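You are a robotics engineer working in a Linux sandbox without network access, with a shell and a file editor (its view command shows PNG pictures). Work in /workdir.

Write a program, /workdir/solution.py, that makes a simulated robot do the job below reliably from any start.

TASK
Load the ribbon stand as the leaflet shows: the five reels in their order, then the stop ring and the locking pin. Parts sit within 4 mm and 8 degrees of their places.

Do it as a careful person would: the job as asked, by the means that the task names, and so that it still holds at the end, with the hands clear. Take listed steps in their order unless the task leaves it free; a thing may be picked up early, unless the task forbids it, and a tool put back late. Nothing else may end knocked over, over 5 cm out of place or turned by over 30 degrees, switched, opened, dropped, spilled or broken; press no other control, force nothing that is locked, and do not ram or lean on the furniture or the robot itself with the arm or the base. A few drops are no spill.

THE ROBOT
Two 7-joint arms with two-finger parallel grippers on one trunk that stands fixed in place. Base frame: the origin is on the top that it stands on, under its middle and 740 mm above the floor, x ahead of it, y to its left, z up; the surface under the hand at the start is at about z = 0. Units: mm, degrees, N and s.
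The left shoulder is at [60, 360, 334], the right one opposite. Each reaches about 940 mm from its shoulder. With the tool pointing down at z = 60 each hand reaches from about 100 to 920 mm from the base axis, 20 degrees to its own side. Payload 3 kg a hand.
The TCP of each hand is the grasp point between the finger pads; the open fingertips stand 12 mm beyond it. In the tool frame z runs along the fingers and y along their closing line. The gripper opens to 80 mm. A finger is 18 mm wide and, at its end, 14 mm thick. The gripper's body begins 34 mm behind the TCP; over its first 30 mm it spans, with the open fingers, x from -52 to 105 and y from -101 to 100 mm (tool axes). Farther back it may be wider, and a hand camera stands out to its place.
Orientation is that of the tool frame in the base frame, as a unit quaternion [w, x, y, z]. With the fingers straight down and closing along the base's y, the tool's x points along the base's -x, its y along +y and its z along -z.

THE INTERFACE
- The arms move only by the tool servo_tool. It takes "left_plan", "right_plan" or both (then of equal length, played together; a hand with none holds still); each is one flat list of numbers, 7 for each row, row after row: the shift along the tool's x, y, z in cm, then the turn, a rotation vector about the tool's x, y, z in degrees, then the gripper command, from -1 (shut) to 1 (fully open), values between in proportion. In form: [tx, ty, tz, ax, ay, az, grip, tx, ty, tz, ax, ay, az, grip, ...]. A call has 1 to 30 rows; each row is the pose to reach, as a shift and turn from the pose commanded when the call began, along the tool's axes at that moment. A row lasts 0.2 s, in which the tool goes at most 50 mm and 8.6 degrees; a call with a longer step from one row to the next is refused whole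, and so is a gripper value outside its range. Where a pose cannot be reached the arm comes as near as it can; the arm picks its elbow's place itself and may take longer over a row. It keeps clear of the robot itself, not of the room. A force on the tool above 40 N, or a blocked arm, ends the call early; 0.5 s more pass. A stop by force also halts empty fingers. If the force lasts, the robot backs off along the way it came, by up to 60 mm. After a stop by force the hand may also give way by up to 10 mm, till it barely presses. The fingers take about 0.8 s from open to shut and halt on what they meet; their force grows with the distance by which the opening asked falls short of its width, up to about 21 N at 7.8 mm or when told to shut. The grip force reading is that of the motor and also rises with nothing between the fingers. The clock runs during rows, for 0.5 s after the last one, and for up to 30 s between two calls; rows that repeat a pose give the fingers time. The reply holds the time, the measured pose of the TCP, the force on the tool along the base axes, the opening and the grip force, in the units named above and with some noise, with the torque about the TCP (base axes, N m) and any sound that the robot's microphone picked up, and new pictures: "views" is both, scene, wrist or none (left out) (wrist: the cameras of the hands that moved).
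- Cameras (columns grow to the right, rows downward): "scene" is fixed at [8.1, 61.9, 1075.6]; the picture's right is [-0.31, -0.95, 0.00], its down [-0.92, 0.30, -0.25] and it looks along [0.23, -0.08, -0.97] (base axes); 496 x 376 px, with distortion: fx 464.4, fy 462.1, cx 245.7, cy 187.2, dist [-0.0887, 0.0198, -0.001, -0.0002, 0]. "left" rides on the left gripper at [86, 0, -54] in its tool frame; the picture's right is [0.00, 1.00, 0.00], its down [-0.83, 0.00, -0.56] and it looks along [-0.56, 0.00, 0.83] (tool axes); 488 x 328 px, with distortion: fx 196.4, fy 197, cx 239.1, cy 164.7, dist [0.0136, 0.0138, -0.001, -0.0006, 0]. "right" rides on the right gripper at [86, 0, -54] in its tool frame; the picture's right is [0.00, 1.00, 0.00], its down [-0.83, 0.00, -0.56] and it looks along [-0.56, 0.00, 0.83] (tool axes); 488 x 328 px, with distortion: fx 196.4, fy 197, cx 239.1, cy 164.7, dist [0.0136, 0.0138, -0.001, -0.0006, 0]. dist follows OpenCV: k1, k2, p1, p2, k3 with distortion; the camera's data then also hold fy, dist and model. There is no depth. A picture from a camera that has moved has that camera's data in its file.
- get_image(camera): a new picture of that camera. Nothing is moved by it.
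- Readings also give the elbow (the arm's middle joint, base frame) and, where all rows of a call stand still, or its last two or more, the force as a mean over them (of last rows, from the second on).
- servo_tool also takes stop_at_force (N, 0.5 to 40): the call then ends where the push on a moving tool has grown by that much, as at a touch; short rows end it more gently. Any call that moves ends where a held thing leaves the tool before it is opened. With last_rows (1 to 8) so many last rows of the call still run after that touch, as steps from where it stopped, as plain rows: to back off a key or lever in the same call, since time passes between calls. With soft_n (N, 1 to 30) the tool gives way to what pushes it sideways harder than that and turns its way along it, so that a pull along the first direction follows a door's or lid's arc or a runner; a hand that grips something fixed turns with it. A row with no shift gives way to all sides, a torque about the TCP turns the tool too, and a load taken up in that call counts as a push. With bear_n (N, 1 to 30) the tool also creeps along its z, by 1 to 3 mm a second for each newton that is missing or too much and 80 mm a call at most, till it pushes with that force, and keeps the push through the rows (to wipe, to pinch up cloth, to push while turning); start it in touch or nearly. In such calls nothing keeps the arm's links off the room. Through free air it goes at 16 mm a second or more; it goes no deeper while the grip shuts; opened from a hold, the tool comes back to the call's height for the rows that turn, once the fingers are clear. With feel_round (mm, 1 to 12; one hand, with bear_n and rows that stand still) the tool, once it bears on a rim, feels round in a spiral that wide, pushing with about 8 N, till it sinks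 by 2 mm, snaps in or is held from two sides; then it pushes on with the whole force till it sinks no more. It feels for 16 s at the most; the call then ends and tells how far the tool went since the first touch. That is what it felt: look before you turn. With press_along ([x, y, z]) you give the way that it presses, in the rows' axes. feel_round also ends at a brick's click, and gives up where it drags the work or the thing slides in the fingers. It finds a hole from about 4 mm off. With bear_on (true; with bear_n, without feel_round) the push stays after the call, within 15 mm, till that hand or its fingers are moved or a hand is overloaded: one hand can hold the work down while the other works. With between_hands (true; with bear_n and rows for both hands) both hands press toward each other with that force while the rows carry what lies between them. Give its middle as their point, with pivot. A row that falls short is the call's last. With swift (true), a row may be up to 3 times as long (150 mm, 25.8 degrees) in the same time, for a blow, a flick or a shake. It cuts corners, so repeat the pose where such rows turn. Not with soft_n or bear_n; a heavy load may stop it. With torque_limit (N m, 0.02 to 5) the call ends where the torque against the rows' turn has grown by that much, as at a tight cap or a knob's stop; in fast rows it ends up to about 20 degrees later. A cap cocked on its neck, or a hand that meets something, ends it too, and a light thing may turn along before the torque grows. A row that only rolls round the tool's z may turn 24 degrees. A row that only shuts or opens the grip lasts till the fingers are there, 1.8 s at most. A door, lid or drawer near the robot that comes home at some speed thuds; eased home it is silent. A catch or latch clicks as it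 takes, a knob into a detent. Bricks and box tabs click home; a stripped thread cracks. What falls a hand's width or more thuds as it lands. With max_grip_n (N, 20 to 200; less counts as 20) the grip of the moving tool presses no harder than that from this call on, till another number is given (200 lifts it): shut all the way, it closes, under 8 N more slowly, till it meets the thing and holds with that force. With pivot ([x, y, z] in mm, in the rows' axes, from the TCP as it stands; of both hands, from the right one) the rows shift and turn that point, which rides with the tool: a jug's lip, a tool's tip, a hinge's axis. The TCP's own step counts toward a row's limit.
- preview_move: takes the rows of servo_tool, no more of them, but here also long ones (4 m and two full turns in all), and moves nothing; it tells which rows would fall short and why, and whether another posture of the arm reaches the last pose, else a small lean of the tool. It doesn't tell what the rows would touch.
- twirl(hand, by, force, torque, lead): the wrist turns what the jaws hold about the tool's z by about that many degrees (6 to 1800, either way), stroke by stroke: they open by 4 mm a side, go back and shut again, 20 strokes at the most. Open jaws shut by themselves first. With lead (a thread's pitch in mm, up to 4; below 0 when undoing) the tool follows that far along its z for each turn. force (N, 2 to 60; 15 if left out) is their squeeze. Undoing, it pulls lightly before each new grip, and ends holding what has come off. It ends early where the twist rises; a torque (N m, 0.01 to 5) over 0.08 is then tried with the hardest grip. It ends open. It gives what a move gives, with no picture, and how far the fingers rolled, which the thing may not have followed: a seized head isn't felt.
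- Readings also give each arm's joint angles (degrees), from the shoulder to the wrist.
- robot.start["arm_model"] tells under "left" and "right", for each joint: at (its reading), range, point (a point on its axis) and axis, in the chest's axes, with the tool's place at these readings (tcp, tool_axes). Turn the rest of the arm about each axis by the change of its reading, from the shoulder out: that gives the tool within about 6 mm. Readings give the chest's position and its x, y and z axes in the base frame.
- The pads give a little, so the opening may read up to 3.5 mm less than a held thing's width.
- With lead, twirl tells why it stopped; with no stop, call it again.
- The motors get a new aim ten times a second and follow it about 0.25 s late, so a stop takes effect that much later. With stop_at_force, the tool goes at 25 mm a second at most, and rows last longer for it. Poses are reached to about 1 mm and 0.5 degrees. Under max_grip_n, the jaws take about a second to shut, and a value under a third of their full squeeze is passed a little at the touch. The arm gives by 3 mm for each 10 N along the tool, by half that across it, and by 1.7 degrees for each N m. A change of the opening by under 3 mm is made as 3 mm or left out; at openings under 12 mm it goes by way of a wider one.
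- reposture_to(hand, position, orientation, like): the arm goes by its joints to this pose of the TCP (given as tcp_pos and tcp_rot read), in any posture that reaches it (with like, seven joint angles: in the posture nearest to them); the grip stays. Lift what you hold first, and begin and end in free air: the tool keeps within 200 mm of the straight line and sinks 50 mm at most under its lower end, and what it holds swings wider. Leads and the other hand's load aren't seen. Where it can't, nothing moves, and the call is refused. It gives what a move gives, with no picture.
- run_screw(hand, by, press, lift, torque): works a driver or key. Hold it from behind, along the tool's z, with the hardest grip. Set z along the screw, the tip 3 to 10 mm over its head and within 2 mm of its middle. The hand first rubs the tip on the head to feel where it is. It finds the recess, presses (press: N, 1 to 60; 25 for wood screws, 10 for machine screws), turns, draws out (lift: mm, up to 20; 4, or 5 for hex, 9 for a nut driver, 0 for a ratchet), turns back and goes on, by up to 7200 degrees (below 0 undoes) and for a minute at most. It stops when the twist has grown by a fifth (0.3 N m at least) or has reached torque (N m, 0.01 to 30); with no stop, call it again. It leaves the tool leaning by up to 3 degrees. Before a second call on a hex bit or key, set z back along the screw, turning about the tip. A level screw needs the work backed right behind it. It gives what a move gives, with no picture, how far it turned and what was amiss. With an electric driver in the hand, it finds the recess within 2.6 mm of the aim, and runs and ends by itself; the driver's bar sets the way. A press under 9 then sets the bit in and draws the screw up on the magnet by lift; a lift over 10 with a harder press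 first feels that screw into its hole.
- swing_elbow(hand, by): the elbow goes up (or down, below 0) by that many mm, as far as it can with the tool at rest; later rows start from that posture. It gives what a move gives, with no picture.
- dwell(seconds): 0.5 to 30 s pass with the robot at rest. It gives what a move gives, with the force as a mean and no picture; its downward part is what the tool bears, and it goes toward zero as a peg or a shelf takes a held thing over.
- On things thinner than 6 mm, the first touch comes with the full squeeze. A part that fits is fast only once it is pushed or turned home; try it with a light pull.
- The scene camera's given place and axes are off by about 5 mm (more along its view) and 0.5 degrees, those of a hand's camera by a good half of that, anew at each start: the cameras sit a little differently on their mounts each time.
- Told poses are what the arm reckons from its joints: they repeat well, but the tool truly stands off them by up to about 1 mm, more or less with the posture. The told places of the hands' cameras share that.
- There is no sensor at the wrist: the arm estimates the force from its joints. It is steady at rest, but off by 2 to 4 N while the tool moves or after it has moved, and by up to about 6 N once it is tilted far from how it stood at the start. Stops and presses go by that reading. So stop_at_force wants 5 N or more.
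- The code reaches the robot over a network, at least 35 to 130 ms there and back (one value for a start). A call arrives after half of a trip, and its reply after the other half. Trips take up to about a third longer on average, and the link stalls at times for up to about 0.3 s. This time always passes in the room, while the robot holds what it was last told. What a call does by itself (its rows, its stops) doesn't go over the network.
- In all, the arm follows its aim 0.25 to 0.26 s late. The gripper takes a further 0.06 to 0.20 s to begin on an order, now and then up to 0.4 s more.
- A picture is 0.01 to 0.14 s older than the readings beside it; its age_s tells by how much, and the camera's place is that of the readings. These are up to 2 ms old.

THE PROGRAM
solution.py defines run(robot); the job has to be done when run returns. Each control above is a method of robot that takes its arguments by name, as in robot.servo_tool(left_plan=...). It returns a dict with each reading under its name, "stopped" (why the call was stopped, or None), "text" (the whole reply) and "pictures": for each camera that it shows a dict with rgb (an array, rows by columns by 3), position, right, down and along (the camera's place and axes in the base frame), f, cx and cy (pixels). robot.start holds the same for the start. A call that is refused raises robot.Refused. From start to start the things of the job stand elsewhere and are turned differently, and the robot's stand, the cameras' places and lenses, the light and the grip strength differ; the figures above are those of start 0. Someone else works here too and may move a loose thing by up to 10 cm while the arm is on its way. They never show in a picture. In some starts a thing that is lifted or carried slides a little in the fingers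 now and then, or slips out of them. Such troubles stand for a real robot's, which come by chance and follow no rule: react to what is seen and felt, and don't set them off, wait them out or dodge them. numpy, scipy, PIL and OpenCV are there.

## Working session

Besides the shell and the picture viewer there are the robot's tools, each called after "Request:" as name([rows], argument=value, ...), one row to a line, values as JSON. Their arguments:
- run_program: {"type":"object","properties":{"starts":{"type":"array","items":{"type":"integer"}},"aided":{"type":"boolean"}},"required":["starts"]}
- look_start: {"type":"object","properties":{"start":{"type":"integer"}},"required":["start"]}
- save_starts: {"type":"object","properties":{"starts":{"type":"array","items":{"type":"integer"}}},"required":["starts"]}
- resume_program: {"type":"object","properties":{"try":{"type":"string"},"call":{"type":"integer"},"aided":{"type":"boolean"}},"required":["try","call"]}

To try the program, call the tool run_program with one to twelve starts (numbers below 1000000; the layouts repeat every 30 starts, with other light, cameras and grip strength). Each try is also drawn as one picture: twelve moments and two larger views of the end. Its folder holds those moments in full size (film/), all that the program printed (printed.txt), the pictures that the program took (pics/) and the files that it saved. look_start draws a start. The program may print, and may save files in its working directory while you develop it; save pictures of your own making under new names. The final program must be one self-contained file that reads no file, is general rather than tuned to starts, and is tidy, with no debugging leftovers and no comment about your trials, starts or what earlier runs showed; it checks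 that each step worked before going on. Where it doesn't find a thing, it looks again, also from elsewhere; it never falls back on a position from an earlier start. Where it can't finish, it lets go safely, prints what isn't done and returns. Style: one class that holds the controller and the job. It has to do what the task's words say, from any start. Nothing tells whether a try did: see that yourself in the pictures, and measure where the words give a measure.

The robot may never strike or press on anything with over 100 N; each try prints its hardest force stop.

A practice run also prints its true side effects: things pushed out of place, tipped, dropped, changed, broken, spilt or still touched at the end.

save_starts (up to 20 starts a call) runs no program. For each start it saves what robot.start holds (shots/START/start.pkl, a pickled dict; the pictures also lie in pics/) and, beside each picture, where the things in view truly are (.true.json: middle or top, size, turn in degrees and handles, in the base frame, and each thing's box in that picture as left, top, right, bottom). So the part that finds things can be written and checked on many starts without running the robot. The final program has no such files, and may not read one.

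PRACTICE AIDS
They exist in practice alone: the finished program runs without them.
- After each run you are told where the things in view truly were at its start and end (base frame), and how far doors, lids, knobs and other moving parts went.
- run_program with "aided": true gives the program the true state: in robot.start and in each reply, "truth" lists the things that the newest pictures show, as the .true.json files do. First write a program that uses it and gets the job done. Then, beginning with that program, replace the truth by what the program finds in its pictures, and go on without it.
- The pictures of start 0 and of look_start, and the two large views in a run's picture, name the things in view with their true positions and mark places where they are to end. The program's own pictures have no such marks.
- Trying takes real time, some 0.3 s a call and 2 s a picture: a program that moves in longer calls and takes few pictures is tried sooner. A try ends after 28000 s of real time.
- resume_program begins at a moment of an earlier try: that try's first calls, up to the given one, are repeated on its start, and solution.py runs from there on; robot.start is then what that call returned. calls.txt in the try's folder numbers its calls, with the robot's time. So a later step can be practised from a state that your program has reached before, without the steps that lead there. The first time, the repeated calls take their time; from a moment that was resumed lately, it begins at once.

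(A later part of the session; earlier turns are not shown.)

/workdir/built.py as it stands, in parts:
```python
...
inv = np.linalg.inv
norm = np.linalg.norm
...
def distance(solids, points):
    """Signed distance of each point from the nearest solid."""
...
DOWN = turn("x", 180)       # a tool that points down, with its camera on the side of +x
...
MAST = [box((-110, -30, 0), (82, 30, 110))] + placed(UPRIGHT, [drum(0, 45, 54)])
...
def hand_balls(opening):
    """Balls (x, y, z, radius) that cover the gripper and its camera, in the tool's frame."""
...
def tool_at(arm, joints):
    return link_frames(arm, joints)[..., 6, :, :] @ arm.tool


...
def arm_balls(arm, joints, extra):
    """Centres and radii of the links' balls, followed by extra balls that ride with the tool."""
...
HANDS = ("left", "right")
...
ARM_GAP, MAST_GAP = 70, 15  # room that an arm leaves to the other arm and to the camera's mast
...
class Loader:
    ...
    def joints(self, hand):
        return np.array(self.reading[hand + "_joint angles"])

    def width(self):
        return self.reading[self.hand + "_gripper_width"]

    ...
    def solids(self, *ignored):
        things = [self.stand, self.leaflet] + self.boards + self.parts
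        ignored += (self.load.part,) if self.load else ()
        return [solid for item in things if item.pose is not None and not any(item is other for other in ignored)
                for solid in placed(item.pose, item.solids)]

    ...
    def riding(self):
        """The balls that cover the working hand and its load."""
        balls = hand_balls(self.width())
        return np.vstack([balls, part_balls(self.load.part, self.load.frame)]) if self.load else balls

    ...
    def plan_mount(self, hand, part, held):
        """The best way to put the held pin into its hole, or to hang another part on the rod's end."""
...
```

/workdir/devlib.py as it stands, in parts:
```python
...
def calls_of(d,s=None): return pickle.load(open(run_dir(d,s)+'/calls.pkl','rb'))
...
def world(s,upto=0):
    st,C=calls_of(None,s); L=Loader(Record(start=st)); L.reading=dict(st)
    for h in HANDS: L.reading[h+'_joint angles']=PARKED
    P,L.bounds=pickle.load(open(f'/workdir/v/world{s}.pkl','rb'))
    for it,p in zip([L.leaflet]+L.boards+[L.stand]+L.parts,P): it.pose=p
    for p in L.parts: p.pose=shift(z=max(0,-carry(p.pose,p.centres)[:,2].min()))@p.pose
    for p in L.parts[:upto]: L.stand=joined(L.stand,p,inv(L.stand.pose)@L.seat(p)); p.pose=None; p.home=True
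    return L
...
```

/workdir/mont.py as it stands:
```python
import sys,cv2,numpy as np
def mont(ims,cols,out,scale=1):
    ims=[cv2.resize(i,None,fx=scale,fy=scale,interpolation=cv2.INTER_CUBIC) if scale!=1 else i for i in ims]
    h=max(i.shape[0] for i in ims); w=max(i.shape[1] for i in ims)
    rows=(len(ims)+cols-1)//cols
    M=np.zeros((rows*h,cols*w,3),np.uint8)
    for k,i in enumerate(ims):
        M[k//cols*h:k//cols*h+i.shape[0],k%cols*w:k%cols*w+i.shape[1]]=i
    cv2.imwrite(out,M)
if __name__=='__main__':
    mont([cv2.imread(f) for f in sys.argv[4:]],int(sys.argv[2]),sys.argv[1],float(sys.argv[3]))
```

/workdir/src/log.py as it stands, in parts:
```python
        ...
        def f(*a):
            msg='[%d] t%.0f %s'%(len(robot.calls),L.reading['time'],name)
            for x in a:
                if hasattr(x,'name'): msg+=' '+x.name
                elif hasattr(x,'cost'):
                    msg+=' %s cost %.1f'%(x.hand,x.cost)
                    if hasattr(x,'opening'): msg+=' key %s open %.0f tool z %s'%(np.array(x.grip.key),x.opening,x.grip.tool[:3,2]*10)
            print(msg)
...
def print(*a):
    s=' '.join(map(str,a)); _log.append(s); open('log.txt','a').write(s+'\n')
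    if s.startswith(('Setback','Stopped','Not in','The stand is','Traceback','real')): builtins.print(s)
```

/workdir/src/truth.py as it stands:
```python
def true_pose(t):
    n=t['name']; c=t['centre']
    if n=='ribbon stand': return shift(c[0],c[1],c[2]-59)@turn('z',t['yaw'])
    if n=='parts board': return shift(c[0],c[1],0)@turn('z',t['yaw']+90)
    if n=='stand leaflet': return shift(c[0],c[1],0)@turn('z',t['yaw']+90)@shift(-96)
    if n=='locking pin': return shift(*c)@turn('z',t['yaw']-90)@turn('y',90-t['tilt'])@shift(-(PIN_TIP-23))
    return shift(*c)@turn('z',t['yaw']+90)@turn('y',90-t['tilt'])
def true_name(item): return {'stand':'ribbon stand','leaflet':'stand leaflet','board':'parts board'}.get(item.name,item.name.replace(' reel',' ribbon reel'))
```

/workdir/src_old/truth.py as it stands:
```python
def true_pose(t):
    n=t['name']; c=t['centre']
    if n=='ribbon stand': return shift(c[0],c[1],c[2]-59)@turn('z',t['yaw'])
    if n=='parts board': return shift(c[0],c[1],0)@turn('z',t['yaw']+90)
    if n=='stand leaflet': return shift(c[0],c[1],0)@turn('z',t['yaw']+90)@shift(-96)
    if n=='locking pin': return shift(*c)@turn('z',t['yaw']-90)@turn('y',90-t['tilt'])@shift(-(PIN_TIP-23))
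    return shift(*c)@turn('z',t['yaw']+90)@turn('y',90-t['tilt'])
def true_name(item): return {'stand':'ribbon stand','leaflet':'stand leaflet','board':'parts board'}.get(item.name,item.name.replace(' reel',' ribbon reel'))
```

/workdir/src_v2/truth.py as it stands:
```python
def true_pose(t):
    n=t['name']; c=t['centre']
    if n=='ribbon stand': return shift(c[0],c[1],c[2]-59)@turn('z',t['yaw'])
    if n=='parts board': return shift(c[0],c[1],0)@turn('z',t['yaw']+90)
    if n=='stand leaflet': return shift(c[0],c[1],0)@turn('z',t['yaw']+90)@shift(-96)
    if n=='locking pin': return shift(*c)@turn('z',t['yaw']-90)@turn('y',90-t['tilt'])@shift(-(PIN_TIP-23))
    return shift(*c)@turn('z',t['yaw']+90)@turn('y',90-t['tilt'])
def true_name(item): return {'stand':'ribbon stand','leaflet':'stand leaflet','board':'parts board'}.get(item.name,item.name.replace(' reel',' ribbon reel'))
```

Request:
run_program(starts=[33,37,38,44,51,52,32,59], aided=true)

```text
start 33: the program ran to its end; ended at 244 s after 119 calls; force stops 0; side effects: ribbons green is still touched; picture: runs/020_start33/film.png
truly, at the start (base frame, mm): ribbon stand middle [323.0, -116.0, 59.0], turned -155.0 degrees; red ribbon reel middle [388.0, -410.0, 39.0], turned 180.0 degrees; gold ribbon reel middle [275.0, 55.0, 39.0], turned 177.0 degrees; green ribbon reel middle [303.0, -320.0, 39.0], turned 180.0 degrees; pink ribbon reel middle [369.0, 140.0, 39.0], turned 177.0 degrees; blue ribbon reel middle [218.0, -410.0, 39.0], turned 180.0 degrees; stop ring middle [190.0, 60.0, 30.0], turned 177.0 degrees; locking pin middle [285.0, 278.0, 10.0], turned -61.0 degrees; stand leaflet middle [559.0, -96.0, 133.0], turned -91.0 degrees
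truly, at the end (base frame, mm): ribbon stand middle [323.0, -116.0, 59.0], turned -155.0 degrees; green ribbon reel middle [303.0, -320.0, 175.0], turned 169.0 degrees; pink ribbon reel middle [369.0, 140.0, 39.0], turned 177.0 degrees; blue ribbon reel middle [218.0, -410.0, 39.0], turned 180.0 degrees; stop ring middle [190.0, 60.0, 30.0], turned 177.0 degrees; parts board middle [303.0, -365.0, 8.0], turned -90.0 degrees; stand leaflet middle [559.0, -96.0, 133.0], turned -91.0 degrees
Setback: there is no clear way for the arm.
Setback: there is no clear way for the arm.
Setback: there is no clear way for the arm.
Setback: there is no clear way for the arm.
Setback: there is no clear way for the arm.
Setback: there is no clear way for the arm.
Setback: there is no clear way for the arm.
Setback: there is no clear way for the arm.
Setback: there is no clear way for the arm.
Setback: there is no clear way for the arm.
Setback: there is no clear way for the arm.
Setback: there is no clear way for the arm.
Setback: there is no clear way for the arm.
Setback: there is no clear way for the arm.
Setback: there is no clear way for the arm.
Setback: there is no clear way for the arm.
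Setback: there is no clear way for the arm.
Stopped: there is no clear way for the arm.
Not in place: green reel, pink reel, blue reel, stop ring, locking pin.
real 807 cpu 336 calls 119 pics 24

start 37: the program ran to its end; ended at 611 s after 331 calls; force stops 0; side effects: none; picture: runs/020_start37/film.png
truly, at the start (base frame, mm): ribbon stand middle [367.0, -135.0, 59.0], turned -98.0 degrees; red ribbon reel middle [389.0, -439.0, 39.0], turned 178.0 degrees; gold ribbon reel middle [285.0, 60.0, 39.0], turned 180.0 degrees; green ribbon reel middle [308.0, -346.0, 39.0], turned 178.0 degrees; pink ribbon reel middle [375.0, 150.0, 39.0], turned 180.0 degrees; blue ribbon reel middle [219.0, -432.0, 39.0], turned 178.0 degrees; stop ring middle [200.0, 60.0, 30.0], turned -180.0 degrees; locking pin middle [277.0, 227.0, 10.0], turned -96.0 degrees; stand leaflet middle [565.0, -130.0, 133.0], turned -90.0 degrees; parts board middle [306.0, -391.0, 8.0], turned -92.0 degrees
truly, at the end (base frame, mm): ribbon stand middle [367.0, -135.0, 59.0], turned -98.0 degrees; red ribbon reel middle [375.0, -74.0, 95.0], turned 173.0 degrees; gold ribbon reel middle [372.0, -97.0, 95.0], turned -8.0 degrees; green ribbon reel middle [369.0, -119.0, 95.0], turned 172.0 degrees; pink ribbon reel middle [366.0, -142.0, 95.0], turned -7.0 degrees; blue ribbon reel middle [363.0, -165.0, 95.0], turned -8.0 degrees; stop ring middle [360.0, -184.0, 95.0], turned -8.0 degrees; locking pin middle [359.0, -199.0, 114.0], turned -17.0 degrees
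Setback: the green reel slipped out of the fingers.
Setback: there is no clear way for the arm.
The stand is loaded.
real 741 cpu 95 calls 331 pics 66

start 38: the program ran to its end; ended at 692 s after 354 calls; force stops 0; side effects: none; picture: runs/020_start38/film.png
truly, at the start (base frame, mm): ribbon stand middle [301.0, -107.0, 59.0], turned 158.0 degrees; red ribbon reel middle [434.0, -370.0, 39.0], turned -174.0 degrees; gold ribbon reel middle [330.0, 125.0, 39.0], turned -173.0 degrees; green ribbon reel middle [339.0, -290.0, 39.0], turned -174.0 degrees; pink ribbon reel middle [408.0, 225.0, 39.0], turned -173.0 degrees; blue ribbon reel middle [265.0, -389.0, 39.0], turned -174.0 degrees; stop ring middle [246.0, 114.0, 30.0], turned -173.0 degrees; locking pin middle [317.0, -27.0, 10.0], turned 89.0 degrees; stand leaflet middle [609.0, -74.0, 133.0], turned -91.0 degrees; parts board middle [329.0, 175.0, 8.0], turned -83.0 degrees
truly, at the end (base frame, mm): ribbon stand middle [302.0, -107.0, 59.0], turned 158.0 degrees; red ribbon reel middle [359.0, -130.0, 95.0], turned 68.0 degrees; gold ribbon reel middle [338.0, -121.0, 95.0], turned -112.0 degrees; green ribbon reel middle [316.0, -113.0, 95.0], turned -112.0 degrees; pink ribbon reel middle [295.0, -104.0, 95.0], turned -112.0 degrees; blue ribbon reel middle [274.0, -95.0, 95.0], turned 68.0 degrees; stop ring middle [256.0, -88.0, 95.0], turned -112.0 degrees; locking pin middle [242.0, -83.0, 114.0], turned -136.0 degrees
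Setback: the gold reel did not go onto the rod.
Setback: there is no clear way for the arm.
Setback: there is no clear way for the arm.
Setback: there is no clear way for the arm.
Setback: there is no clear way for the arm.
Setback: the stop ring did not go onto the rod.
Setback: the stop ring did not go onto the rod.
Setback: the fingers did not close on the locking pin.
Setback: the locking pin has moved.
The stand is loaded.
real 862 cpu 135 calls 354 pics 72

start 44: the program ran to its end; ended at 517 s after 286 calls; force stops 0; side effects: none; picture: runs/020_start44/film.png
truly, at the start (base frame, mm): ribbon stand middle [369.0, -45.0, 59.0], turned -175.0 degrees; red ribbon reel middle [438.0, -379.0, 39.0], turned -177.0 degrees; gold ribbon reel middle [335.0, 110.0, 39.0], turned 180.0 degrees; green ribbon reel middle [348.0, -294.0, 39.0], turned -177.0 degrees; pink ribbon reel middle [425.0, 200.0, 39.0], turned 180.0 degrees; blue ribbon reel middle [268.0, -389.0, 39.0], turned -177.0 degrees; stop ring middle [250.0, 110.0, 30.0], turned 180.0 degrees; locking pin middle [261.0, 406.0, 10.0], turned 1.0 degrees; stand leaflet middle [616.0, -103.0, 133.0], turned -91.0 degrees; parts board middle [340.0, 160.0, 8.0], turned -90.0 degrees; parts board middle [350.0, -339.0, 8.0], turned -87.0 degrees
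truly, at the end (base frame, mm): ribbon stand middle [368.0, -43.0, 59.0], turned -176.0 degrees; red ribbon reel middle [430.0, -39.0, 95.0], turned 94.0 degrees; gold ribbon reel middle [407.0, -41.0, 95.0], turned -86.0 degrees; green ribbon reel middle [384.0, -42.0, 95.0], turned -86.0 degrees; pink ribbon reel middle [361.0, -44.0, 95.0], turned -86.0 degrees; blue ribbon reel middle [338.0, -46.0, 95.0], turned -86.0 degrees; stop ring middle [319.0, -47.0, 95.0], turned -86.0 degrees; locking pin middle [304.0, -46.0, 114.0], turned -135.0 degrees
Setback: the stop ring is not seen where it was.
Setback: the stop ring was not found.
The stand is loaded.
real 645 cpu 95 calls 286 pics 65

start 51: the program ran to its end; ended at 901 s after 316 calls; force stops 0; side effects: none; picture: runs/020_start51/film.png
truly, at the start (base frame, mm): ribbon stand middle [342.0, -34.0, 59.0], turned 42.0 degrees; red ribbon reel middle [429.0, -318.0, 39.0], turned -173.0 degrees; gold ribbon reel middle [339.0, 162.0, 39.0], turned -177.0 degrees; green ribbon reel middle [334.0, -239.0, 39.0], turned -173.0 degrees; pink ribbon reel middle [424.0, 257.0, 39.0], turned -177.0 degrees; blue ribbon reel middle [260.0, -339.0, 39.0], turned -173.0 degrees; stop ring middle [254.0, 157.0, 30.0], turned -177.0 degrees; locking pin middle [489.0, 250.0, 10.0], turned 180.0 degrees; stand leaflet middle [609.0, -30.0, 133.0], turned -89.0 degrees; parts board middle [341.0, 212.0, 8.0], turned -87.0 degrees; parts board middle [339.0, -284.0, 8.0], turned -83.0 degrees
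truly, at the end (base frame, mm): ribbon stand middle [342.0, -34.0, 59.0], turned 42.0 degrees; red ribbon reel middle [296.0, -76.0, 95.0], turned 132.0 degrees; gold ribbon reel middle [313.0, -60.0, 95.0], turned -47.0 degrees; green ribbon reel middle [330.0, -45.0, 95.0], turned 132.0 degrees; pink ribbon reel middle [347.0, -29.0, 95.0], turned -48.0 degrees; blue ribbon reel middle [364.0, -14.0, 95.0], turned 132.0 degrees; stop ring middle [379.0, -1.0, 95.0], turned 131.0 degrees; locking pin middle [487.0, 231.0, 10.0], turned 168.0 degrees
Setback: there is no room for the fingers round the locking pin.
Setback: there is no room for the fingers round the locking pin.
Setback: the fingers did not close on the locking pin.
Setback: there is no room for the fingers round the locking pin.
Setback: there is no room for the fingers round the locking pin.
Setback: the fingers did not close on the locking pin.
Setback: there is no room for the fingers round the locking pin.
Setback: there is no room for the fingers round the locking pin.
Setback: the fingers did not close on the locking pin.
Setback: there is no room for the fingers round the locking pin.
Setback: there is no room for the fingers round the locking pin.
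Setback: there is no room for the fingers round the locking pin.
Setback: the locking pin has moved.
Not in place: locking pin.
real 1330 cpu 460 calls 316 pics 70

start 52: the program ran to its end; ended at 336 s after 176 calls; force stops 0; side effects: none; picture: runs/020_start52/film.png
truly, at the start (base frame, mm): ribbon stand middle [249.0, -21.0, 59.0], turned -10.0 degrees; red ribbon reel middle [392.0, -330.0, 39.0], turned 179.0 degrees; gold ribbon reel middle [277.0, 169.0, 39.0], turned -174.0 degrees; green ribbon reel middle [308.0, -239.0, 39.0], turned 179.0 degrees; pink ribbon reel middle [357.0, 268.0, 39.0], turned -174.0 degrees; blue ribbon reel middle [222.0, -329.0, 39.0], turned 179.0 degrees; stop ring middle [192.0, 160.0, 30.0], turned -174.0 degrees; locking pin middle [284.0, 30.0, 16.0], turned -30.0 degrees; stand leaflet middle [565.0, -30.0, 133.0], turned -90.0 degrees; parts board middle [277.0, 219.0, 8.0], turned -84.0 degrees
truly, at the end (base frame, mm): ribbon stand middle [249.0, -21.0, 59.0], turned -10.0 degrees; red ribbon reel middle [188.0, -11.0, 95.0], turned 80.0 degrees; gold ribbon reel middle [210.0, -15.0, 95.0], turned -100.0 degrees; green ribbon reel middle [233.0, -19.0, 95.0], turned -100.0 degrees; pink ribbon reel middle [256.0, -23.0, 95.0], turned -100.0 degrees; blue ribbon reel middle [401.0, 58.0, 28.0], turned -47.0 degrees; stop ring middle [192.0, 160.0, 30.0], turned -174.0 degrees; locking pin middle [284.0, 30.0, 16.0], turned -27.0 degrees
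Setback: there is no clear way for the arm.
Setback: there is no clear way for the arm.
Setback: there is no clear way for the arm.
Setback: there is no clear way for the arm.
Setback: there is no clear way for the arm.
Setback: there is no clear way for the arm.
Setback: there is no clear way for the arm.
Setback: there is no clear way for the arm.
Setback: there is no clear way for the arm.
Setback: there is no clear way for the arm.
Setback: there is no clear way for the arm.
Setback: there is no clear way for the arm.
Setback: there is no clear way for the arm.
Not in place: blue reel, stop ring, locking pin.
real 929 cpu 301 calls 176 pics 35

start 32: the program ran to its end; ended at 412 s after 259 calls; force stops 0; side effects: none; picture: runs/020_start32/film.png
truly, at the start (base frame, mm): ribbon stand middle [332.0, -66.0, 59.0], turned 28.0 degrees; red ribbon reel middle [435.0, -343.0, 39.0], turned -177.0 degrees; gold ribbon reel middle [302.0, 112.0, 39.0], turned 174.0 degrees; green ribbon reel middle [345.0, -258.0, 39.0], turned -177.0 degrees; pink ribbon reel middle [402.0, 191.0, 39.0], turned 174.0 degrees; blue ribbon reel middle [265.0, -352.0, 39.0], turned -177.0 degrees; stop ring middle [218.0, 121.0, 30.0], turned 174.0 degrees; locking pin middle [258.0, 207.0, 28.0], turned -96.0 degrees; stand leaflet middle [609.0, -78.0, 133.0], turned -89.0 degrees; parts board middle [348.0, -303.0, 8.0], turned -87.0 degrees
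truly, at the end (base frame, mm): ribbon stand middle [332.0, -65.0, 59.0], turned 29.0 degrees; red ribbon reel middle [278.0, -95.0, 95.0], turned 119.0 degrees; gold ribbon reel middle [298.0, -84.0, 95.0], turned -61.0 degrees; green ribbon reel middle [318.0, -72.0, 95.0], turned 119.0 degrees; pink ribbon reel middle [338.0, -61.0, 95.0], turned -61.0 degrees; blue ribbon reel middle [358.0, -50.0, 95.0], turned -61.0 degrees; stop ring middle [375.0, -41.0, 95.0], turned -61.0 degrees; locking pin middle [388.0, -33.0, 114.0], turned 27.0 degrees
Setback: the locking pin has slid in the fingers.
The stand is loaded.
real 423 cpu 33 calls 259 pics 55

start 59: the program ran to its end; ended at 781 s after 403 calls; force stops 0; side effects: none; picture: runs/020_start59/film.png
truly, at the start (base frame, mm): ribbon stand middle [244.0, -60.0, 59.0], turned 160.0 degrees; red ribbon reel middle [428.0, -357.0, 39.0], turned 174.0 degrees; gold ribbon reel middle [322.0, 99.0, 39.0], turned -179.0 degrees; green ribbon reel middle [352.0, -259.0, 39.0], turned 174.0 degrees; pink ribbon reel middle [411.0, 190.0, 39.0], turned -179.0 degrees; blue ribbon reel middle [259.0, -341.0, 39.0], turned 174.0 degrees; stop ring middle [237.0, 97.0, 30.0], turned -179.0 degrees; locking pin middle [266.0, 188.0, 28.0], turned -89.0 degrees; stand leaflet middle [615.0, -80.0, 133.0], turned -90.0 degrees; parts board middle [348.0, -304.0, 8.0], turned -96.0 degrees
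truly, at the end (base frame, mm): ribbon stand middle [244.0, -60.0, 59.0], turned 160.0 degrees; red ribbon reel middle [302.0, -81.0, 95.0], turned 70.0 degrees; gold ribbon reel middle [281.0, -73.0, 95.0], turned -110.0 degrees; green ribbon reel middle [259.0, -65.0, 95.0], turned -110.0 degrees; pink ribbon reel middle [237.0, -57.0, 95.0], turned -110.0 degrees; blue ribbon reel middle [216.0, -50.0, 95.0], turned 70.0 degrees; stop ring middle [198.0, -43.0, 95.0], turned -110.0 degrees; locking pin middle [184.0, -37.0, 114.0], turned -36.0 degrees
Setback: there is no clear way for the arm.
Setback: there is no clear way for the arm.
Setback: there is no clear way for the arm.
Setback: there is no clear way for the arm.
Setback: the locking pin slipped out of the fingers.
Setback: no grip can bring the locking pin to the stand.
Setback: there is no room for the fingers round the locking pin.
Setback: there is no room for the fingers round the locking pin.
Setback: the pin did not go into its hole.
The stand is loaded.
real 961 cpu 145 calls 403 pics 78
```

```bash
cd /workdir; for s in 33 52 38 59; do echo == $s; grep "Setback\|^\[\|REJ\|REFU\|text:\|stopped" runs/020_start$s/log.txt | uniq | cut -c1-170 | tail -n 45; done
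```

```text
== 33
[26] t52 hang red reel left cost 4.4
Setback: there is no clear way for the arm.
[26] t52 hang red reel left cost 5.1
Setback: there is no clear way for the arm.
[26] t52 set_down
[35] t96 release
[38] t100 pick red reel left cost 4.6 key [0 0] open 72 tool z [ -0.   0. -10.]
[49] t121 hang red reel left cost 2.0
[56] t135 release
[59] t138 push_home red reel
[67] t160 push_home red reel
[73] t170 pick gold reel left cost 2.4 key [0 0] open 72 tool z [  0.   0. -10.]
[87] t194 hang gold reel left cost 0.2
[94] t206 release
[97] t209 push_home gold reel
[105] t224 push_home gold reel
[108] t226 pick green reel left cost 0.4 key [0 0] open 72 tool z [ -0.  -0. -10.]
[119] t244 hang green reel left cost 0.2
Setback: there is no clear way for the arm.
[119] t244 hang green reel left cost 0.9
Setback: there is no clear way for the arm.
[119] t244 hang green reel left cost 1.2
Setback: there is no clear way for the arm.
[119] t244 hang green reel left cost 1.3
Setback: there is no clear way for the arm.
[119] t244 set_down
Setback: there is no clear way for the arm.
[119] t244 set_down
Setback: there is no clear way for the arm.
[119] t244 set_down
Setback: there is no clear way for the arm.
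[119] t244 set_down
Setback: there is no clear way for the arm.
[119] t244 set_down
Setback: there is no clear way for the arm.
[119] t244 set_down
Setback: there is no clear way for the arm.
[119] t244 set_down
Setback: there is no clear way for the arm.
[119] t244 set_down
Setback: there is no clear way for the arm.
[119] t244 set_down
Setback: there is no clear way for the arm.
[119] t244 clear_away
[119] t244 set_down
== 52
[48] t80 pick gold reel right cost 1.2 key [0 0] open 72 tool z [ -0.   0. -10.]
[62] t105 hang gold reel right cost 0.3
[69] t117 release
[72] t120 push_home gold reel
[80] t136 push_home gold reel
[82] t137 pick green reel left cost 1.1 key [0 0] open 72 tool z [  0.   0. -10.]
[96] t162 hang green reel left cost 0.2
[103] t175 release
[106] t178 push_home green reel
[114] t192 push_home green reel
[117] t194 pick pink reel right cost 1.4 key [0 0] open 72 tool z [  0.  -0. -10.]
[131] t219 hang pink reel right cost 0.3
[139] t232 release
[142] t235 push_home pink reel
[150] t249 push_home pink reel
[153] t251 pick blue reel left cost 6.1 key [90 20] open 42 tool z [-3.4  0.  -9.4]
[167] t284 set_down
Setback: there is no clear way for the arm.
[167] t284 set_down
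Setback: there is no clear way for the arm.
[167] t284 set_down
Setback: there is no clear way for the arm.
[167] t284 set_down
Setback: there is no clear way for the arm.
[167] t284 set_down
Setback: there is no clear way for the arm.
[167] t284 set_down
Setback: there is no clear way for the arm.
[167] t284 set_down
Setback: there is no clear way for the arm.
[167] t284 set_down
Setback: there is no clear way for the arm.
[167] t284 set_down
Setback: there is no clear way for the arm.
[167] t284 set_down
Setback: there is no clear way for the arm.
[167] t284 set_down
Setback: there is no clear way for the arm.
[167] t284 set_down
Setback: there is no clear way for the arm.
[167] t284 set_down
Setback: there is no clear way for the arm.
[167] t284 clear_away
[167] t284 set_down
[171] t326 release
== 38
[124] t209 pick pink reel left cost 1.5 key [0 0] open 72 tool z [  0.  -0. -10.]
[135] t227 hang pink reel left cost 0.2
[142] t240 release
[145] t243 push_home pink reel
[153] t256 push_home pink reel
[156] t258 pick blue reel left cost 1.7 key [0 0] open 72 tool z [-2.1 -0.2 -9.8]
[168] t279 hang blue reel left cost 0.4
Setback: there is no clear way for the arm.
[168] t279 hang blue reel left cost 1.1
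Setback: there is no clear way for the arm.
[168] t279 hang blue reel left cost 1.8
Setback: there is no clear way for the arm.
[168] t279 hang blue reel left cost 2.5
Setback: there is no clear way for the arm.
[168] t279 set_down
[172] t309 release
[175] t312 pick blue reel right cost 4.0 key [0 0] open 72 tool z [ -0.   -0.1 -10. ]
[189] t338 hang blue reel right cost 4.4
[196] t350 release
[199] t353 push_home blue reel
[209] t372 push_home blue reel
[212] t374 pick stop ring right cost 3.0 key [0 0] open 52 tool z [ -0.   0. -10.]
[226] t397 hang stop ring right cost 2.1
Setback: the stop ring did not go onto the rod.
[234] t409 hang stop ring right cost 2.6
Setback: the stop ring did not go onto the rod.
[242] t420 hang stop ring right cost 3.6
[249] t430 release
[252] t433 push_home stop ring
[263] t452 push_home stop ring
[266] t454 pick locking pin left cost 9.1 key [70 20] open 60 tool z [-1.2 -3.2 -9.4]
Setback: the fingers did not close on the locking pin.
[278] t494 pick locking pin left cost 7.3 key [100   0] open 60 tool z [  0.   0. -10.]
Setback: the locking pin has moved.
[281] t513 pick locking pin right cost 10.3 key [30 20] open 37 tool z [-2.2 -2.6 -9.4]
[294] t559 set_down
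[297] t571 release
[300] t575 pick locking pin left cost 1.9 key [180   0] open 35 tool z [ -0.   0. -10.]
[314] t614 set_down
[317] t628 release
[320] t632 pick locking pin right cost 7.6 key [40  0] open 36 tool z [-4.6 -4.6 -7.6]
[334] t656 insert_pin right cost 4.3
[343] t672 release
[346] t675 push_home locking pin
[352] t688 clear_away
== 59
[128] t218 hang pink reel left cost 0.8
[135] t230 release
[138] t233 push_home pink reel
[146] t247 push_home pink reel
[149] t249 pick blue reel left cost 2.9 key [0 0] open 72 tool z [-2.1  0.2 -9.8]
[161] t270 hang blue reel left cost 1.0
Setback: there is no clear way for the arm.
[161] t270 hang blue reel left cost 1.6
Setback: there is no clear way for the arm.
[161] t270 hang blue reel left cost 2.2
Setback: there is no clear way for the arm.
[161] t270 hang blue reel left cost 3.2
Setback: there is no clear way for the arm.
[161] t270 set_down
[165] t296 release
[168] t300 pick blue reel right cost 4.0 key [0 0] open 72 tool z [  0.   0. -10.]
[182] t327 hang blue reel right cost 3.4
[195] t350 release
[198] t354 push_home blue reel
[209] t374 push_home blue reel
[212] t376 pick stop ring right cost 2.5 key [0 0] open 52 tool z [ -0.   0. -10.]
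[226] t400 hang stop ring right cost 1.6
[233] t413 release
[236] t416 push_home stop ring
[247] t436 push_home stop ring
[250] t442 pick locking pin right cost 3.5 key [75  0] open 36 tool z [ 1.   2.4 -9.7]
  [264] stopped: stopped in row 5 (right hand): the held thing left the tool; the commanded pose is now the measured one
Setback: the locking pin slipped out of the fingers.
[264] t469 survey
Setback: no grip can bring the locking pin to the stand.
[276] t489 survey
[286] t526 pick locking pin left cost 7.8 key [45  0] open 36 tool z [-7.1 -0.5 -7.1]
Setback: there is no room for the fingers round the locking pin.
[294] t544 pick locking pin right cost 9.0 key [90  0] open 62 tool z [ -0.  -0. -10.]
Setback: there is no room for the fingers round the locking pin.
[305] t592 pick locking pin left cost 6.5 key [180  20] open 35 tool z [-3.4 -0.3 -9.4]
[319] t643 set_down
[323] t659 release
[326] t663 pick locking pin right cost 9.7 key [45  0] open 36 tool z [ 0.   7.1 -7.1]
[340] t691 insert_pin right cost 3.8
Setback: the pin did not go into its hole.
[376] t742 insert_pin right cost 2.7
[393] t764 release
[396] t768 push_home locking pin
[401] t777 clear_away
```

```bash
cd /workdir && export OMP_NUM_THREADS=1 OPENBLAS_NUM_THREADS=1 && cat >> devlib.py <<'E'
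def state(d,s,call,hand,upto,load=None):
    """offline Loader at a call of a run"""
    L=world(s,upto); st,C=calls_of(d,s); L.reading=[r for n,k,r in C[:call] if not isinstance(r,str) and 'left_tcp_pos' in r][-1]; L.hand=hand
    if load is not None:
        p=L.parts[upto]; L.load=Record(part=p,frame=load,width=L.width(),setbacks=0)
    return L
E
cat > q5.py <<'E'
from devlib import *
np.set_printoptions(suppress=True,linewidth=190,precision=0)
def why(L,q):
    hand=L.hand; other=HANDS[hand=='left']; around,g=arm_balls(L.arms[other],L.joints(other),hand_balls(80)[-9:])
    c,r=arm_balls(L.arms[hand],q,L.riding()); a=(norm(c[:,None]-around,axis=-1)-g).min(-1)-ARM_GAP-r; m=(distance(MAST,c)-MAST_GAP-r)[6:]; s=(distance(L.solids()+L.bounds+L.fixed[:1],c)-r)[6:]; b=(distance(L.fixed[4:],c)-r)[6:]
    return 'arm %4.0f(%d) mast %4.0f(%d) things %4.0f(%d) base %4.0f(%d) tcp %s'%(a.min(),a.argmin(),m.min(),m.argmin()+6,s.min(),s.argmin()+6,b.min(),b.argmin()+6,tool_at(L.arms[hand],q)[:3,3])
if __name__=='__main__':
  for s,call,upto in ((33,119,2),(38,168,4),(59,161,4)):
    L=state(20,s,call,'left',upto,inv(DOWN)); plan=L.plan_mount('left',L.load.part,L.load.frame); a=L.joints('left'); print(s,a,plan.joints)
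    for q in np.linspace(a,plan.joints,7): print('  ',why(L,q))
E
python3 q5.py
```

```text
33 [ 67.  40.   4.  82.  -3.  58. -18.] [ 67.  13.   5. 127.  -2.  40. -81.]
   arm   20(109) mast  111(6) things  128(23) base   79(109) tcp [ 304. -319.  176.]
   arm    9(142) mast  115(6) things  132(149) base   75(109) tcp [ 291. -299.  178.]
   arm    6(142) mast  120(6) things  122(35) base   85(109) tcp [ 278. -277.  180.]
   arm   13(142) mast  126(6) things   99(35) base  107(109) tcp [ 265. -251.  180.]
   arm   11(16) mast  134(6) things   79(190) base  116(148) tcp [ 252. -224.  180.]
   arm   12(16) mast  144(6) things   60(190) base  123(148) tcp [ 239. -194.  178.]
   arm   19(16) mast  123(109) things   52(195) base  139(146) tcp [ 226. -162.  175.]
38 [ 65.  57.  13.  55.   1.  72. -11.] [  74.   -1.   -3.  146.   -0.   35. -131.]
   arm  -10(131) mast   98(6) things  133(258) base   48(131) tcp [ 263. -389.  175.]
   arm  -31(109) mast  100(6) things  141(258) base   27(109) tcp [ 248. -364.  184.]
   arm  -30(142) mast  104(6) things  147(258) base   44(109) tcp [ 238. -324.  190.]
   arm  -16(16) mast  115(6) things  132(149) base   75(147) tcp [ 231. -273.  193.]
   arm   -8(16) mast  135(6) things   99(35) base  103(146) tcp [ 225. -211.  192.]
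   arm   16(146) mast  142(109) things   69(190) base  108(119) tcp [ 216. -142.  186.]
   arm   46(146) mast  105(262) things   52(195) base  143(119) tcp [202. -67. 175.]
59 [ 67.  45.   6.  74.   7.  66. -27.] [  75.  -10.    4.  157.    1.   33. -123.]
   arm  -16(109) mast  103(6) things  131(258) base   43(109) tcp [ 258. -339.  174.]
   arm  -32(142) mast  107(6) things  143(258) base   41(109) tcp [ 237. -306.  186.]
   arm  -27(142) mast  117(6) things  138(149) base   71(147) tcp [ 215. -264.  195.]
   arm  -27(16) mast  135(6) things  127(149) base   83(148) tcp [ 195. -213.  198.]
   arm   -9(16) mast  122(23) things   92(35) base   89(119) tcp [ 176. -155.  196.]
   arm    8(146) mast   83(233) things   69(195) base  118(119) tcp [158. -92. 189.]
   arm   59(146) mast   44(220) things   52(195) base  135(11) tcp [141. -24. 175.]
```

```bash
cd /workdir && awk '/pick locking pin/{f=1} f' runs/020_start51/log.txt | cut -c1-200 | head -60
```

```text
[224] t369 pick locking pin left cost 8.8 key [290   0] open 48 tool z [ -0.   0. -10.]
   [230] loose locking pin n1 share 0.74 ratio 0.83 area 309 [0.74, 0.73, 0.73, 0.69] d[-0.4  0.9  0.2 -0.  -0.   1.1] ERR[-3.9  0.4 -0.2] tilt 90.0/90
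   [230] furn board n5 share 0.76 ratio 0.94 area 56922 [0.76, 0.76] d[-0.6  0.3 -0.6  0.1  0.1  0.2]
   [232] loose locking pin n2 share 0.77 ratio 0.87 area 1248 [0.64, 0.77, 0.64, 0.77] d[ 0.2  0.   0.2  0.  -0.   9.6] ERR[-1.7 -0.2 -0.1] tilt 90.0/90
Setback: there is no room for the fingers round the locking pin.
[234] t407 pick locking pin left cost 6.6 key [100   0] open 62 tool z [  0.  -0. -10.]
   [237] loose locking pin n1 share 0.91 ratio 0.96 area 371 [0.91, 0.93, 0.9, 0.93] d[-0.2 -0.9 -0.   0.   0.   5.3] ERR[-1.3 -0.  -0.1] tilt 90.0/90
   [237] furn board n5 share 0.68 ratio 0.92 area 53833 [0.68, 0.68] d[ 0.6  0.  -0.2  0.   0.1 -0. ]
   [237] furn stand n1 share 0.72 ratio 0.60 area 10474 [0.72, 0.7] d[ 1.1  0.3  0.3  0.2  0.  -0.1] ERR[0.1 0.3 1.8] yaw 0.0
Setback: there is no room for the fingers round the locking pin.
[237] t439 pick locking pin left cost 9.4 key [100   0] open 54 tool z [  0.  -0. -10.]
   [240] loose locking pin n1 share 0.92 ratio 0.95 area 364 [0.92, 0.92, 0.93, 0.81] d[-0.1 -0.4  0.1 -0.  -0.   0.4] ERR[-1.6  0.1  0. ] tilt 90.0/90
   [240] furn board n5 share 0.68 ratio 0.92 area 52988 [0.68, 0.68] d[-0.  -0.2 -0.  -0.   0.1 -0. ]
   [242] loose locking pin n2 share 0.69 ratio 0.97 area 1254 [0.69, 0.7, 0.68, 0.69] d[ 0.5 -0.2 -0.5  0.  -0.   0.7] ERR[-1.6 -0.5 -0.4] tilt 90.0/90
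   [245] loose locking pin n3 share 0.64 ratio 0.97 area 3330 [0.64, 0.65, 0.63, 0.6] d[-0.2  1.   1.1  0.   0.1  0.8] ERR[-0.4 -0.3  0.7] tilt 89.9/90
Setback: the fingers did not close on the locking pin.
[250] t489 pick locking pin left cost 8.6 key [270   0] open 62 tool z [ -0.   0. -10.]
   [253] loose locking pin n1 share 0.76 ratio 0.90 area 360 [0.38, 0.76, 0.73, 0.77] d[ 4.2  1.3 -0.7  0.  -0.1 -7.7] ERR[-1.7 -0.4 -0. ] tilt 90.0/90
   [253] furn board n5 share 0.76 ratio 0.94 area 57834 [0.76, 0.75] d[-0.6  0.1 -0.5  0.1  0.1  0.1]
Setback: there is no room for the fingers round the locking pin.
[253] t524 pick locking pin left cost 11.1 key [280   0] open 62 tool z [ -0.   0. -10.]
   [256] loose locking pin n1 share 0.67 ratio 0.79 area 368 [0.67, 0.68, 0.62, 0.7] d[ 0.  -0.  -0.3  0.   0.  -4.2] ERR[-2.8 -0.3 -0.4] tilt 90.0/90
   [256] furn board n5 share 0.76 ratio 0.94 area 56975 [0.76, 0.75] d[ 0.2  0.  -0.5  0.1  0.1 -0. ]
Setback: there is no room for the fingers round the locking pin.
[256] t556 pick locking pin left cost 12.4 key [100   0] open 60 tool z [ -0.  -0. -10.]
   [259] loose locking pin n1 share 0.87 ratio 0.97 area 365 [0.8, 0.87, 0.82, 0.86] d[-0.2 -1.   0.2  0.  -0.   9.1] ERR[-1.6 -0.1 -0.2] tilt 90.0/90
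   [259] furn board n5 share 0.67 ratio 0.92 area 53228 [0.67, 0.67] d[ 0.4  0.  -0.2  0.1  0.2 -0. ]
   [261] loose locking pin n2 share 0.73 ratio 0.96 area 1296 [0.73, 0.75, 0.76, 0.73] d[ 0.3  0.7  1.2  0.  -0.   1.2] ERR[-0.6 -0.4  1. ] tilt 90.0/90
   [263] loose locking pin n3 share 0.67 ratio 0.96 area 3297 [0.67, 0.69, 0.69, 0.66] d[ 0.2 -0.  -0.1  0.   0.   0.9] ERR[-0.4 -0.6  0.9] tilt 90.0/90
Setback: the fingers did not close on the locking pin.
[268] t608 pick locking pin left cost 13.5 key [270   0] open 62 tool z [ -0.   0. -10.]
   [271] loose locking pin n1 share 0.78 ratio 0.87 area 364 [0.55, 0.64, 0.78, 0.73] d[ 3.7  0.8  0.  -0.   1.9 -4.7] ERR[-1.7 -0.3  0.5] tilt 88.1/90
   [271] furn board n5 share 0.75 ratio 0.94 area 57840 [0.75, 0.75] d[-0.8 -0.1 -0.5  0.1  0.1  0. ]
Setback: there is no room for the fingers round the locking pin.
[271] t644 pick locking pin left cost 15.7 key [280   0] open 62 tool z [ -0.   0. -10.]
   [274] loose locking pin n1 share 0.65 ratio 0.80 area 348 [0.54, 0.59, 0.65, 0.67] d[ 0.1 -0.3 -0.   0.   3.2 -6.3] ERR[-3.5 -0.2 -0.3] tilt 84.9/90
   [274] furn board n5 share 0.72 ratio 0.94 area 56524 [0.72, 0.72] d[ 0.2 -0.  -0.3  0.1  0.  -0. ]
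Setback: there is no room for the fingers round the locking pin.
[274] t676 pick locking pin left cost 17.1 key [100   0] open 59 tool z [ -0.  -0. -10.]
   [277] loose locking pin n1 share 0.90 ratio 0.95 area 366 [0.85, 0.9, 0.84, 0.88] d[ 0.2 -0.4 -0.9 -0.4 -5.1  9.8] ERR[-1.6 -0.5  0. ] tilt 90.0/90
   [277] furn board n5 share 0.67 ratio 0.92 area 53358 [0.67, 0.67] d[ 0.6  0.  -0.2  0.1  0.1 -0. ]
   [279] loose locking pin n2 share 0.72 ratio 0.96 area 1254 [0.72, 0.7, 0.75, 0.72] d[0.1 0.3 0.3 0.  0.  1.6] ERR[-0.9 -0.6  0.3] tilt 90.0/90
   [281] loose locking pin n3 share 0.68 ratio 0.96 area 3201 [0.68, 0.49, 0.66, 0.56] d[ 0.1  0.2  0.1 -0.  -0.   0.2] ERR[-0.7 -0.8  0.4] tilt 90.0/90
Setback: the fingers did not close on the locking pin.
[286] t728 pick locking pin left cost 13.4 key [90  0] open 62 tool z [  0.  -0. -10.]
   [289] loose locking pin n1 share 0.72 ratio 0.85 area 360 [0.47, 0.72, 0.48, 0.77] d[10.9 -2.8 -0.6  0.  -0.  -4.3] ERR[-0.2 -0.7 -0.2] tilt 90.0/90
   [289] furn board n5 share 0.68 ratio 0.92 area 53445 [0.68, 0.68] d[-0.1 -0.2 -0.   0.  -0.1 -0.2]
Setback: there is no room for the fingers round the locking pin.
[289] t761 pick locking pin left cost 24.7 key [100 -35] open 62 tool z [ 5.7  0.7 -8.2]
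   [293] loose locking pin n1 share 0.93 ratio 0.93 area 277 [0.93, 0.87, 0.96, 0.84] d[-0.1  0.5 -0.2 -0.   0.  -7.5] ERR[-1.4 -0.4 -0.4] tilt 90.0/90
   [293] furn board n5 share 0.74 ratio 0.92 area 54322 [0.74, 0.73] d[ 0.  -0.1 -0.1  0.  -0.  -0. ]
   [295] loose locking pin n2 share 0.87 ratio 0.95 area 1195 [0.79, 0.87, 0.78, 0.8] d[ 0.   1.   1.   0.  -0.  -1.6] ERR[-0.8 -0.6  0.5] tilt 90.0/90
Setback: there is no room for the fingers round the locking pin.
[297] t804 pick locking pin left cost 20.3 key [290   0] open 48 tool z [ -0.   0. -10.]
   [301] loose locking pin n1 share 0.86 ratio 0.91 area 295 [0.73, 0.73, 0.86, 0.77] d[-0.1  0.4 -0.2 -0.   0.3 -2.6] ERR[-1.  -0.4  0.2] tilt 89.7/90
   [301] furn board n5 share 0.74 ratio 0.94 area 57396 [0.74, 0.73] d[ 0.  -0.  -0.2  0.1  0.  -0. ]
   [303] loose locking pin n2 share 0.81 ratio 0.95 area 893 [0.7, 0.69, 0.81, 0.75] d[-0.1 -0.3  0.5  0.   3.2 -0.9] ERR[-1.4 -0.2  0. ] tilt 86.5/90
   [305] loose locking pin n3 share 0.63 ratio 0.94 area 1849 [0.63, 0.64, 0.66, 0.65] d[-0.  -0.  -0.5  0.2 -3.4 -7.9] ERR[-3.2  0.5  0.3] tilt 90.0/90
Setback: there is no room for the fingers round the locking pin.
[307] t852 pick locking pin left cost 23.6 key [120 -20] open 42 tool z [ 3.4  0.4 -9.4]
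```

```bash
cd /workdir && awk '/pick gold reel/{f=1} /push_home gold/{f=0} /pick stop ring/{f=1} /push_home stop/{f=0} f' runs/020_start38/log.txt | cut -c1-200 | head -80
```

```text
[52] t92 pick gold reel left cost 1.8 key [12  0] open 72 tool z [-0.2  2.1 -9.8]
   [55] loose gold reel n1 share 0.87 ratio 0.54 area 1590 [0.87, 0.88, 0.89, 0.89] d[-1.6 -1.4  2.4 -0.   0.2  0.5] ERR[-0.9 -0.7  0.3] tilt 89.7/90
   [55] furn stand n1 share 0.73 ratio 0.44 area 5758 [0.73, 0.36] d[ 0.3  1.2 -0.3 -0.   0.   0.4] ERR[-1.  -0.7 -0.2] yaw 0.2
   [57] loose gold reel n2 share 0.88 ratio 0.57 area 6207 [0.88, 0.87, 0.88, 0.88] d[ 0.2  0.4 -1.4  0.   0.1 -0.2] ERR[-0.4 -0.8 -1.1] tilt 89.7/90
   [59] loose gold reel n3 share 0.89 ratio 0.51 area 20310 [0.89, 0.89, 0.9, 0.9] d[-0.2 -0.   0.1  0.   0.1 -0. ] ERR[-0.5 -0.7 -1. ] tilt 89.5/90
[63] t112 hang gold reel left cost 0.7
   [65] held gold reel n1 share 0.99 ratio 0.45 area 14340 [0.99, 0.99] d[-0.1 -0.   1.4 -0.   0.6 -0.1] ERR[ 0.  -0.1 -0. ] tilt 89.7/90
   [65] furn stand n1 share 1.00 ratio 0.74 area 17374 [1.0, 1.0] d[-0.2  0.   0.6 -0.   0.   0.1] ERR[0.  0.2 0.6] yaw -0.2
   [67] held gold reel n1 share 0.96 ratio 0.45 area 14023 [0.96, 0.96] d[-0.  -0.  -0.  -0.  -0.1  0. ] ERR[-0.4 -0.4 -0.6] tilt 90.3/90
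   [67] furn stand n2 share 0.99 ratio 0.68 area 49030 [0.99, 0.68] d[0.  0.1 0.3 0.  0.1 0. ] ERR[-0.1  0.2  0.3] yaw -0.1
   [69] glide STOP left [22.3 -9.5  0.2] force [-0.2  0.2 -1. ]
Setback: the gold reel did not go onto the rod.
[71] t125 hang gold reel left cost 1.2
   [73] held gold reel n1 share 0.99 ratio 0.45 area 14335 [0.99, 0.99] d[ 0.   0.   0.  -0.   0.  -0.1] ERR[-0.4  0.3 -0.1] tilt 90.2/90
   [73] furn stand n1 share 1.00 ratio 0.71 area 17085 [1.0, 1.0] d[-0.1 -0.3  0.7 -0.1  0.  -0. ] ERR[0.2 0.3 0.7] yaw -0.2
   [75] held gold reel n1 share 0.95 ratio 0.45 area 14031 [0.95, 0.95] d[ 0. -0. -0. -0. -0.  0.] ERR[-0.6 -0.6 -0.5] tilt 90.3/90
   [75] furn stand n2 share 0.99 ratio 0.63 area 48857 [0.99, 0.66] d[ 0.1  0.1  0.3 -0.   0.1  0. ] ERR[0.  0.3 0.3] yaw -0.1
   [77] glide ok left [-0.3  0.5 -0.6] force [-1.3 -0.5 -0.6]
   [78] glide STOP left [ 0.  0. -9.] force [-1.1 -0.2 -0.2]
[78] t136 release
[212] t374 pick stop ring right cost 3.0 key [0 0] open 52 tool z [ -0.   0. -10.]
   [218] loose stop ring n1 share 0.96 ratio 0.98 area 627 [0.96, 0.95, 0.99, 0.96] d[-2.2  1.   1.2 -0.  -0.   0.4] ERR[ 0.8  1.8 -1.9] tilt 90.0/90
   [220] loose stop ring n2 share 0.88 ratio 0.97 area 2530 [0.88, 0.87, 0.85, 0.82] d[ 1.  -0.8  2.3 -0.   0.  -0.2] ERR[0.1 0.7 0.4] tilt 90.0/90
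   [222] loose stop ring n3 share 0.85 ratio 0.94 area 7545 [0.85, 0.85, 0.83, 0.83] d[-0.  -0.3 -0.1  0.  -0.1  0.4] ERR[-0.2  0.7  0.3] tilt 90.1/90
[226] t397 hang stop ring right cost 2.1
   [228] held stop ring n1 share 0.96 ratio 0.91 area 5208 [0.96, 0.97] d[ 0.8 -0.1  0.4  0.   0.9 -0.4] ERR[0.5 0.8 0. ] tilt 89.2/90
   [228] furn stand n1 share 0.94 ratio 0.60 area 23447 [0.94, 0.33] d[-1.6 -2.3  1.1 -0.3  0.4 -0.2] ERR[-0.5  1.6  1.1] yaw -0.4
   [230] held stop ring n1 share 0.80 ratio 0.90 area 4955 [0.8, 0.8] d[ 0.2  0.   0.1 -0.  -1.3 -0.2] ERR[0.9 0.6 0.4] tilt 91.7/89
   [230] furn stand n2 share 0.83 ratio 0.67 area 108505 [0.83, 0.18] d[ 0.1  0.6  0.9 -0.   0.4  0. ] ERR[-0.7  1.3  0.9] yaw -0.3
   [232] glide STOP left [14.8 -6.1  0.3] force [-1.1  0.5  0.7]
Setback: the stop ring did not go onto the rod.
[234] t409 hang stop ring right cost 2.6
   [236] held stop ring n1 share 0.94 ratio 0.92 area 5201 [0.94, 0.95] d[-0.2  0.  -0.2 -0.  -0.4 -0.3] ERR[0.4 1.2 0.1] tilt 91.0/90
   [236] furn stand n1 share 0.96 ratio 0.67 area 27425 [0.96, 0.17] d[-0.4 -0.7  0.8 -0.2  0.4  0.1] ERR[-0.1  1.6  0.8] yaw -0.3
   [238] held stop ring n1 share 0.81 ratio 0.92 area 4854 [0.81, 0.81] d[ 0.  -0.   0.  -0.  -0.1 -0.2] ERR[0.6 1.  0.2] tilt 90.8/91
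   [238] furn stand n2 share 0.77 ratio 0.73 area 112601 [0.77, 0.23] d[-0.   0.7  0.8  0.2  0.4  0.1] ERR[-0.3  1.4  0.8] yaw -0.2
   [240] glide STOP left [14.4 -5.1 -0. ] force [-1.2  0.4  0.2]
Setback: the stop ring did not go onto the rod.
[242] t420 hang stop ring right cost 3.6
   [244] held stop ring n1 share 0.97 ratio 0.92 area 5192 [0.97, 0.97] d[-0.1  0.  -0.  -0.   1.7  0. ] ERR[0.8 1.  0.5] tilt 89.0/91
   [244] furn stand n1 share 0.96 ratio 0.67 area 22964 [0.96, 0.3] d[ 0.3 -0.4  1.2 -0.3  0.3 -0.2] ERR[-0.5  1.4  1.2] yaw -0.4
   [246] held stop ring n1 share 0.77 ratio 0.91 area 4834 [0.77, 0.76] d[-0.3  0.  -0.  -0.  -0.5 -0.3] ERR[-0.5  1.1  0.2] tilt 90.8/89
   [246] furn stand n2 share 0.91 ratio 0.65 area 104682 [0.91, 0.2] d[ 0.2  0.2  0.8 -0.3  0.3  0. ] ERR[-0.6  1.3  0.8] yaw -0.3
   [248] glide ok left [ 0.1  0.2 -0.4] force [-1.5  0.  -1.3]
   [249] glide STOP left [-0.1  0.1 -8.9] force [-0.6  0.2 -1. ]
[249] t430 release
```

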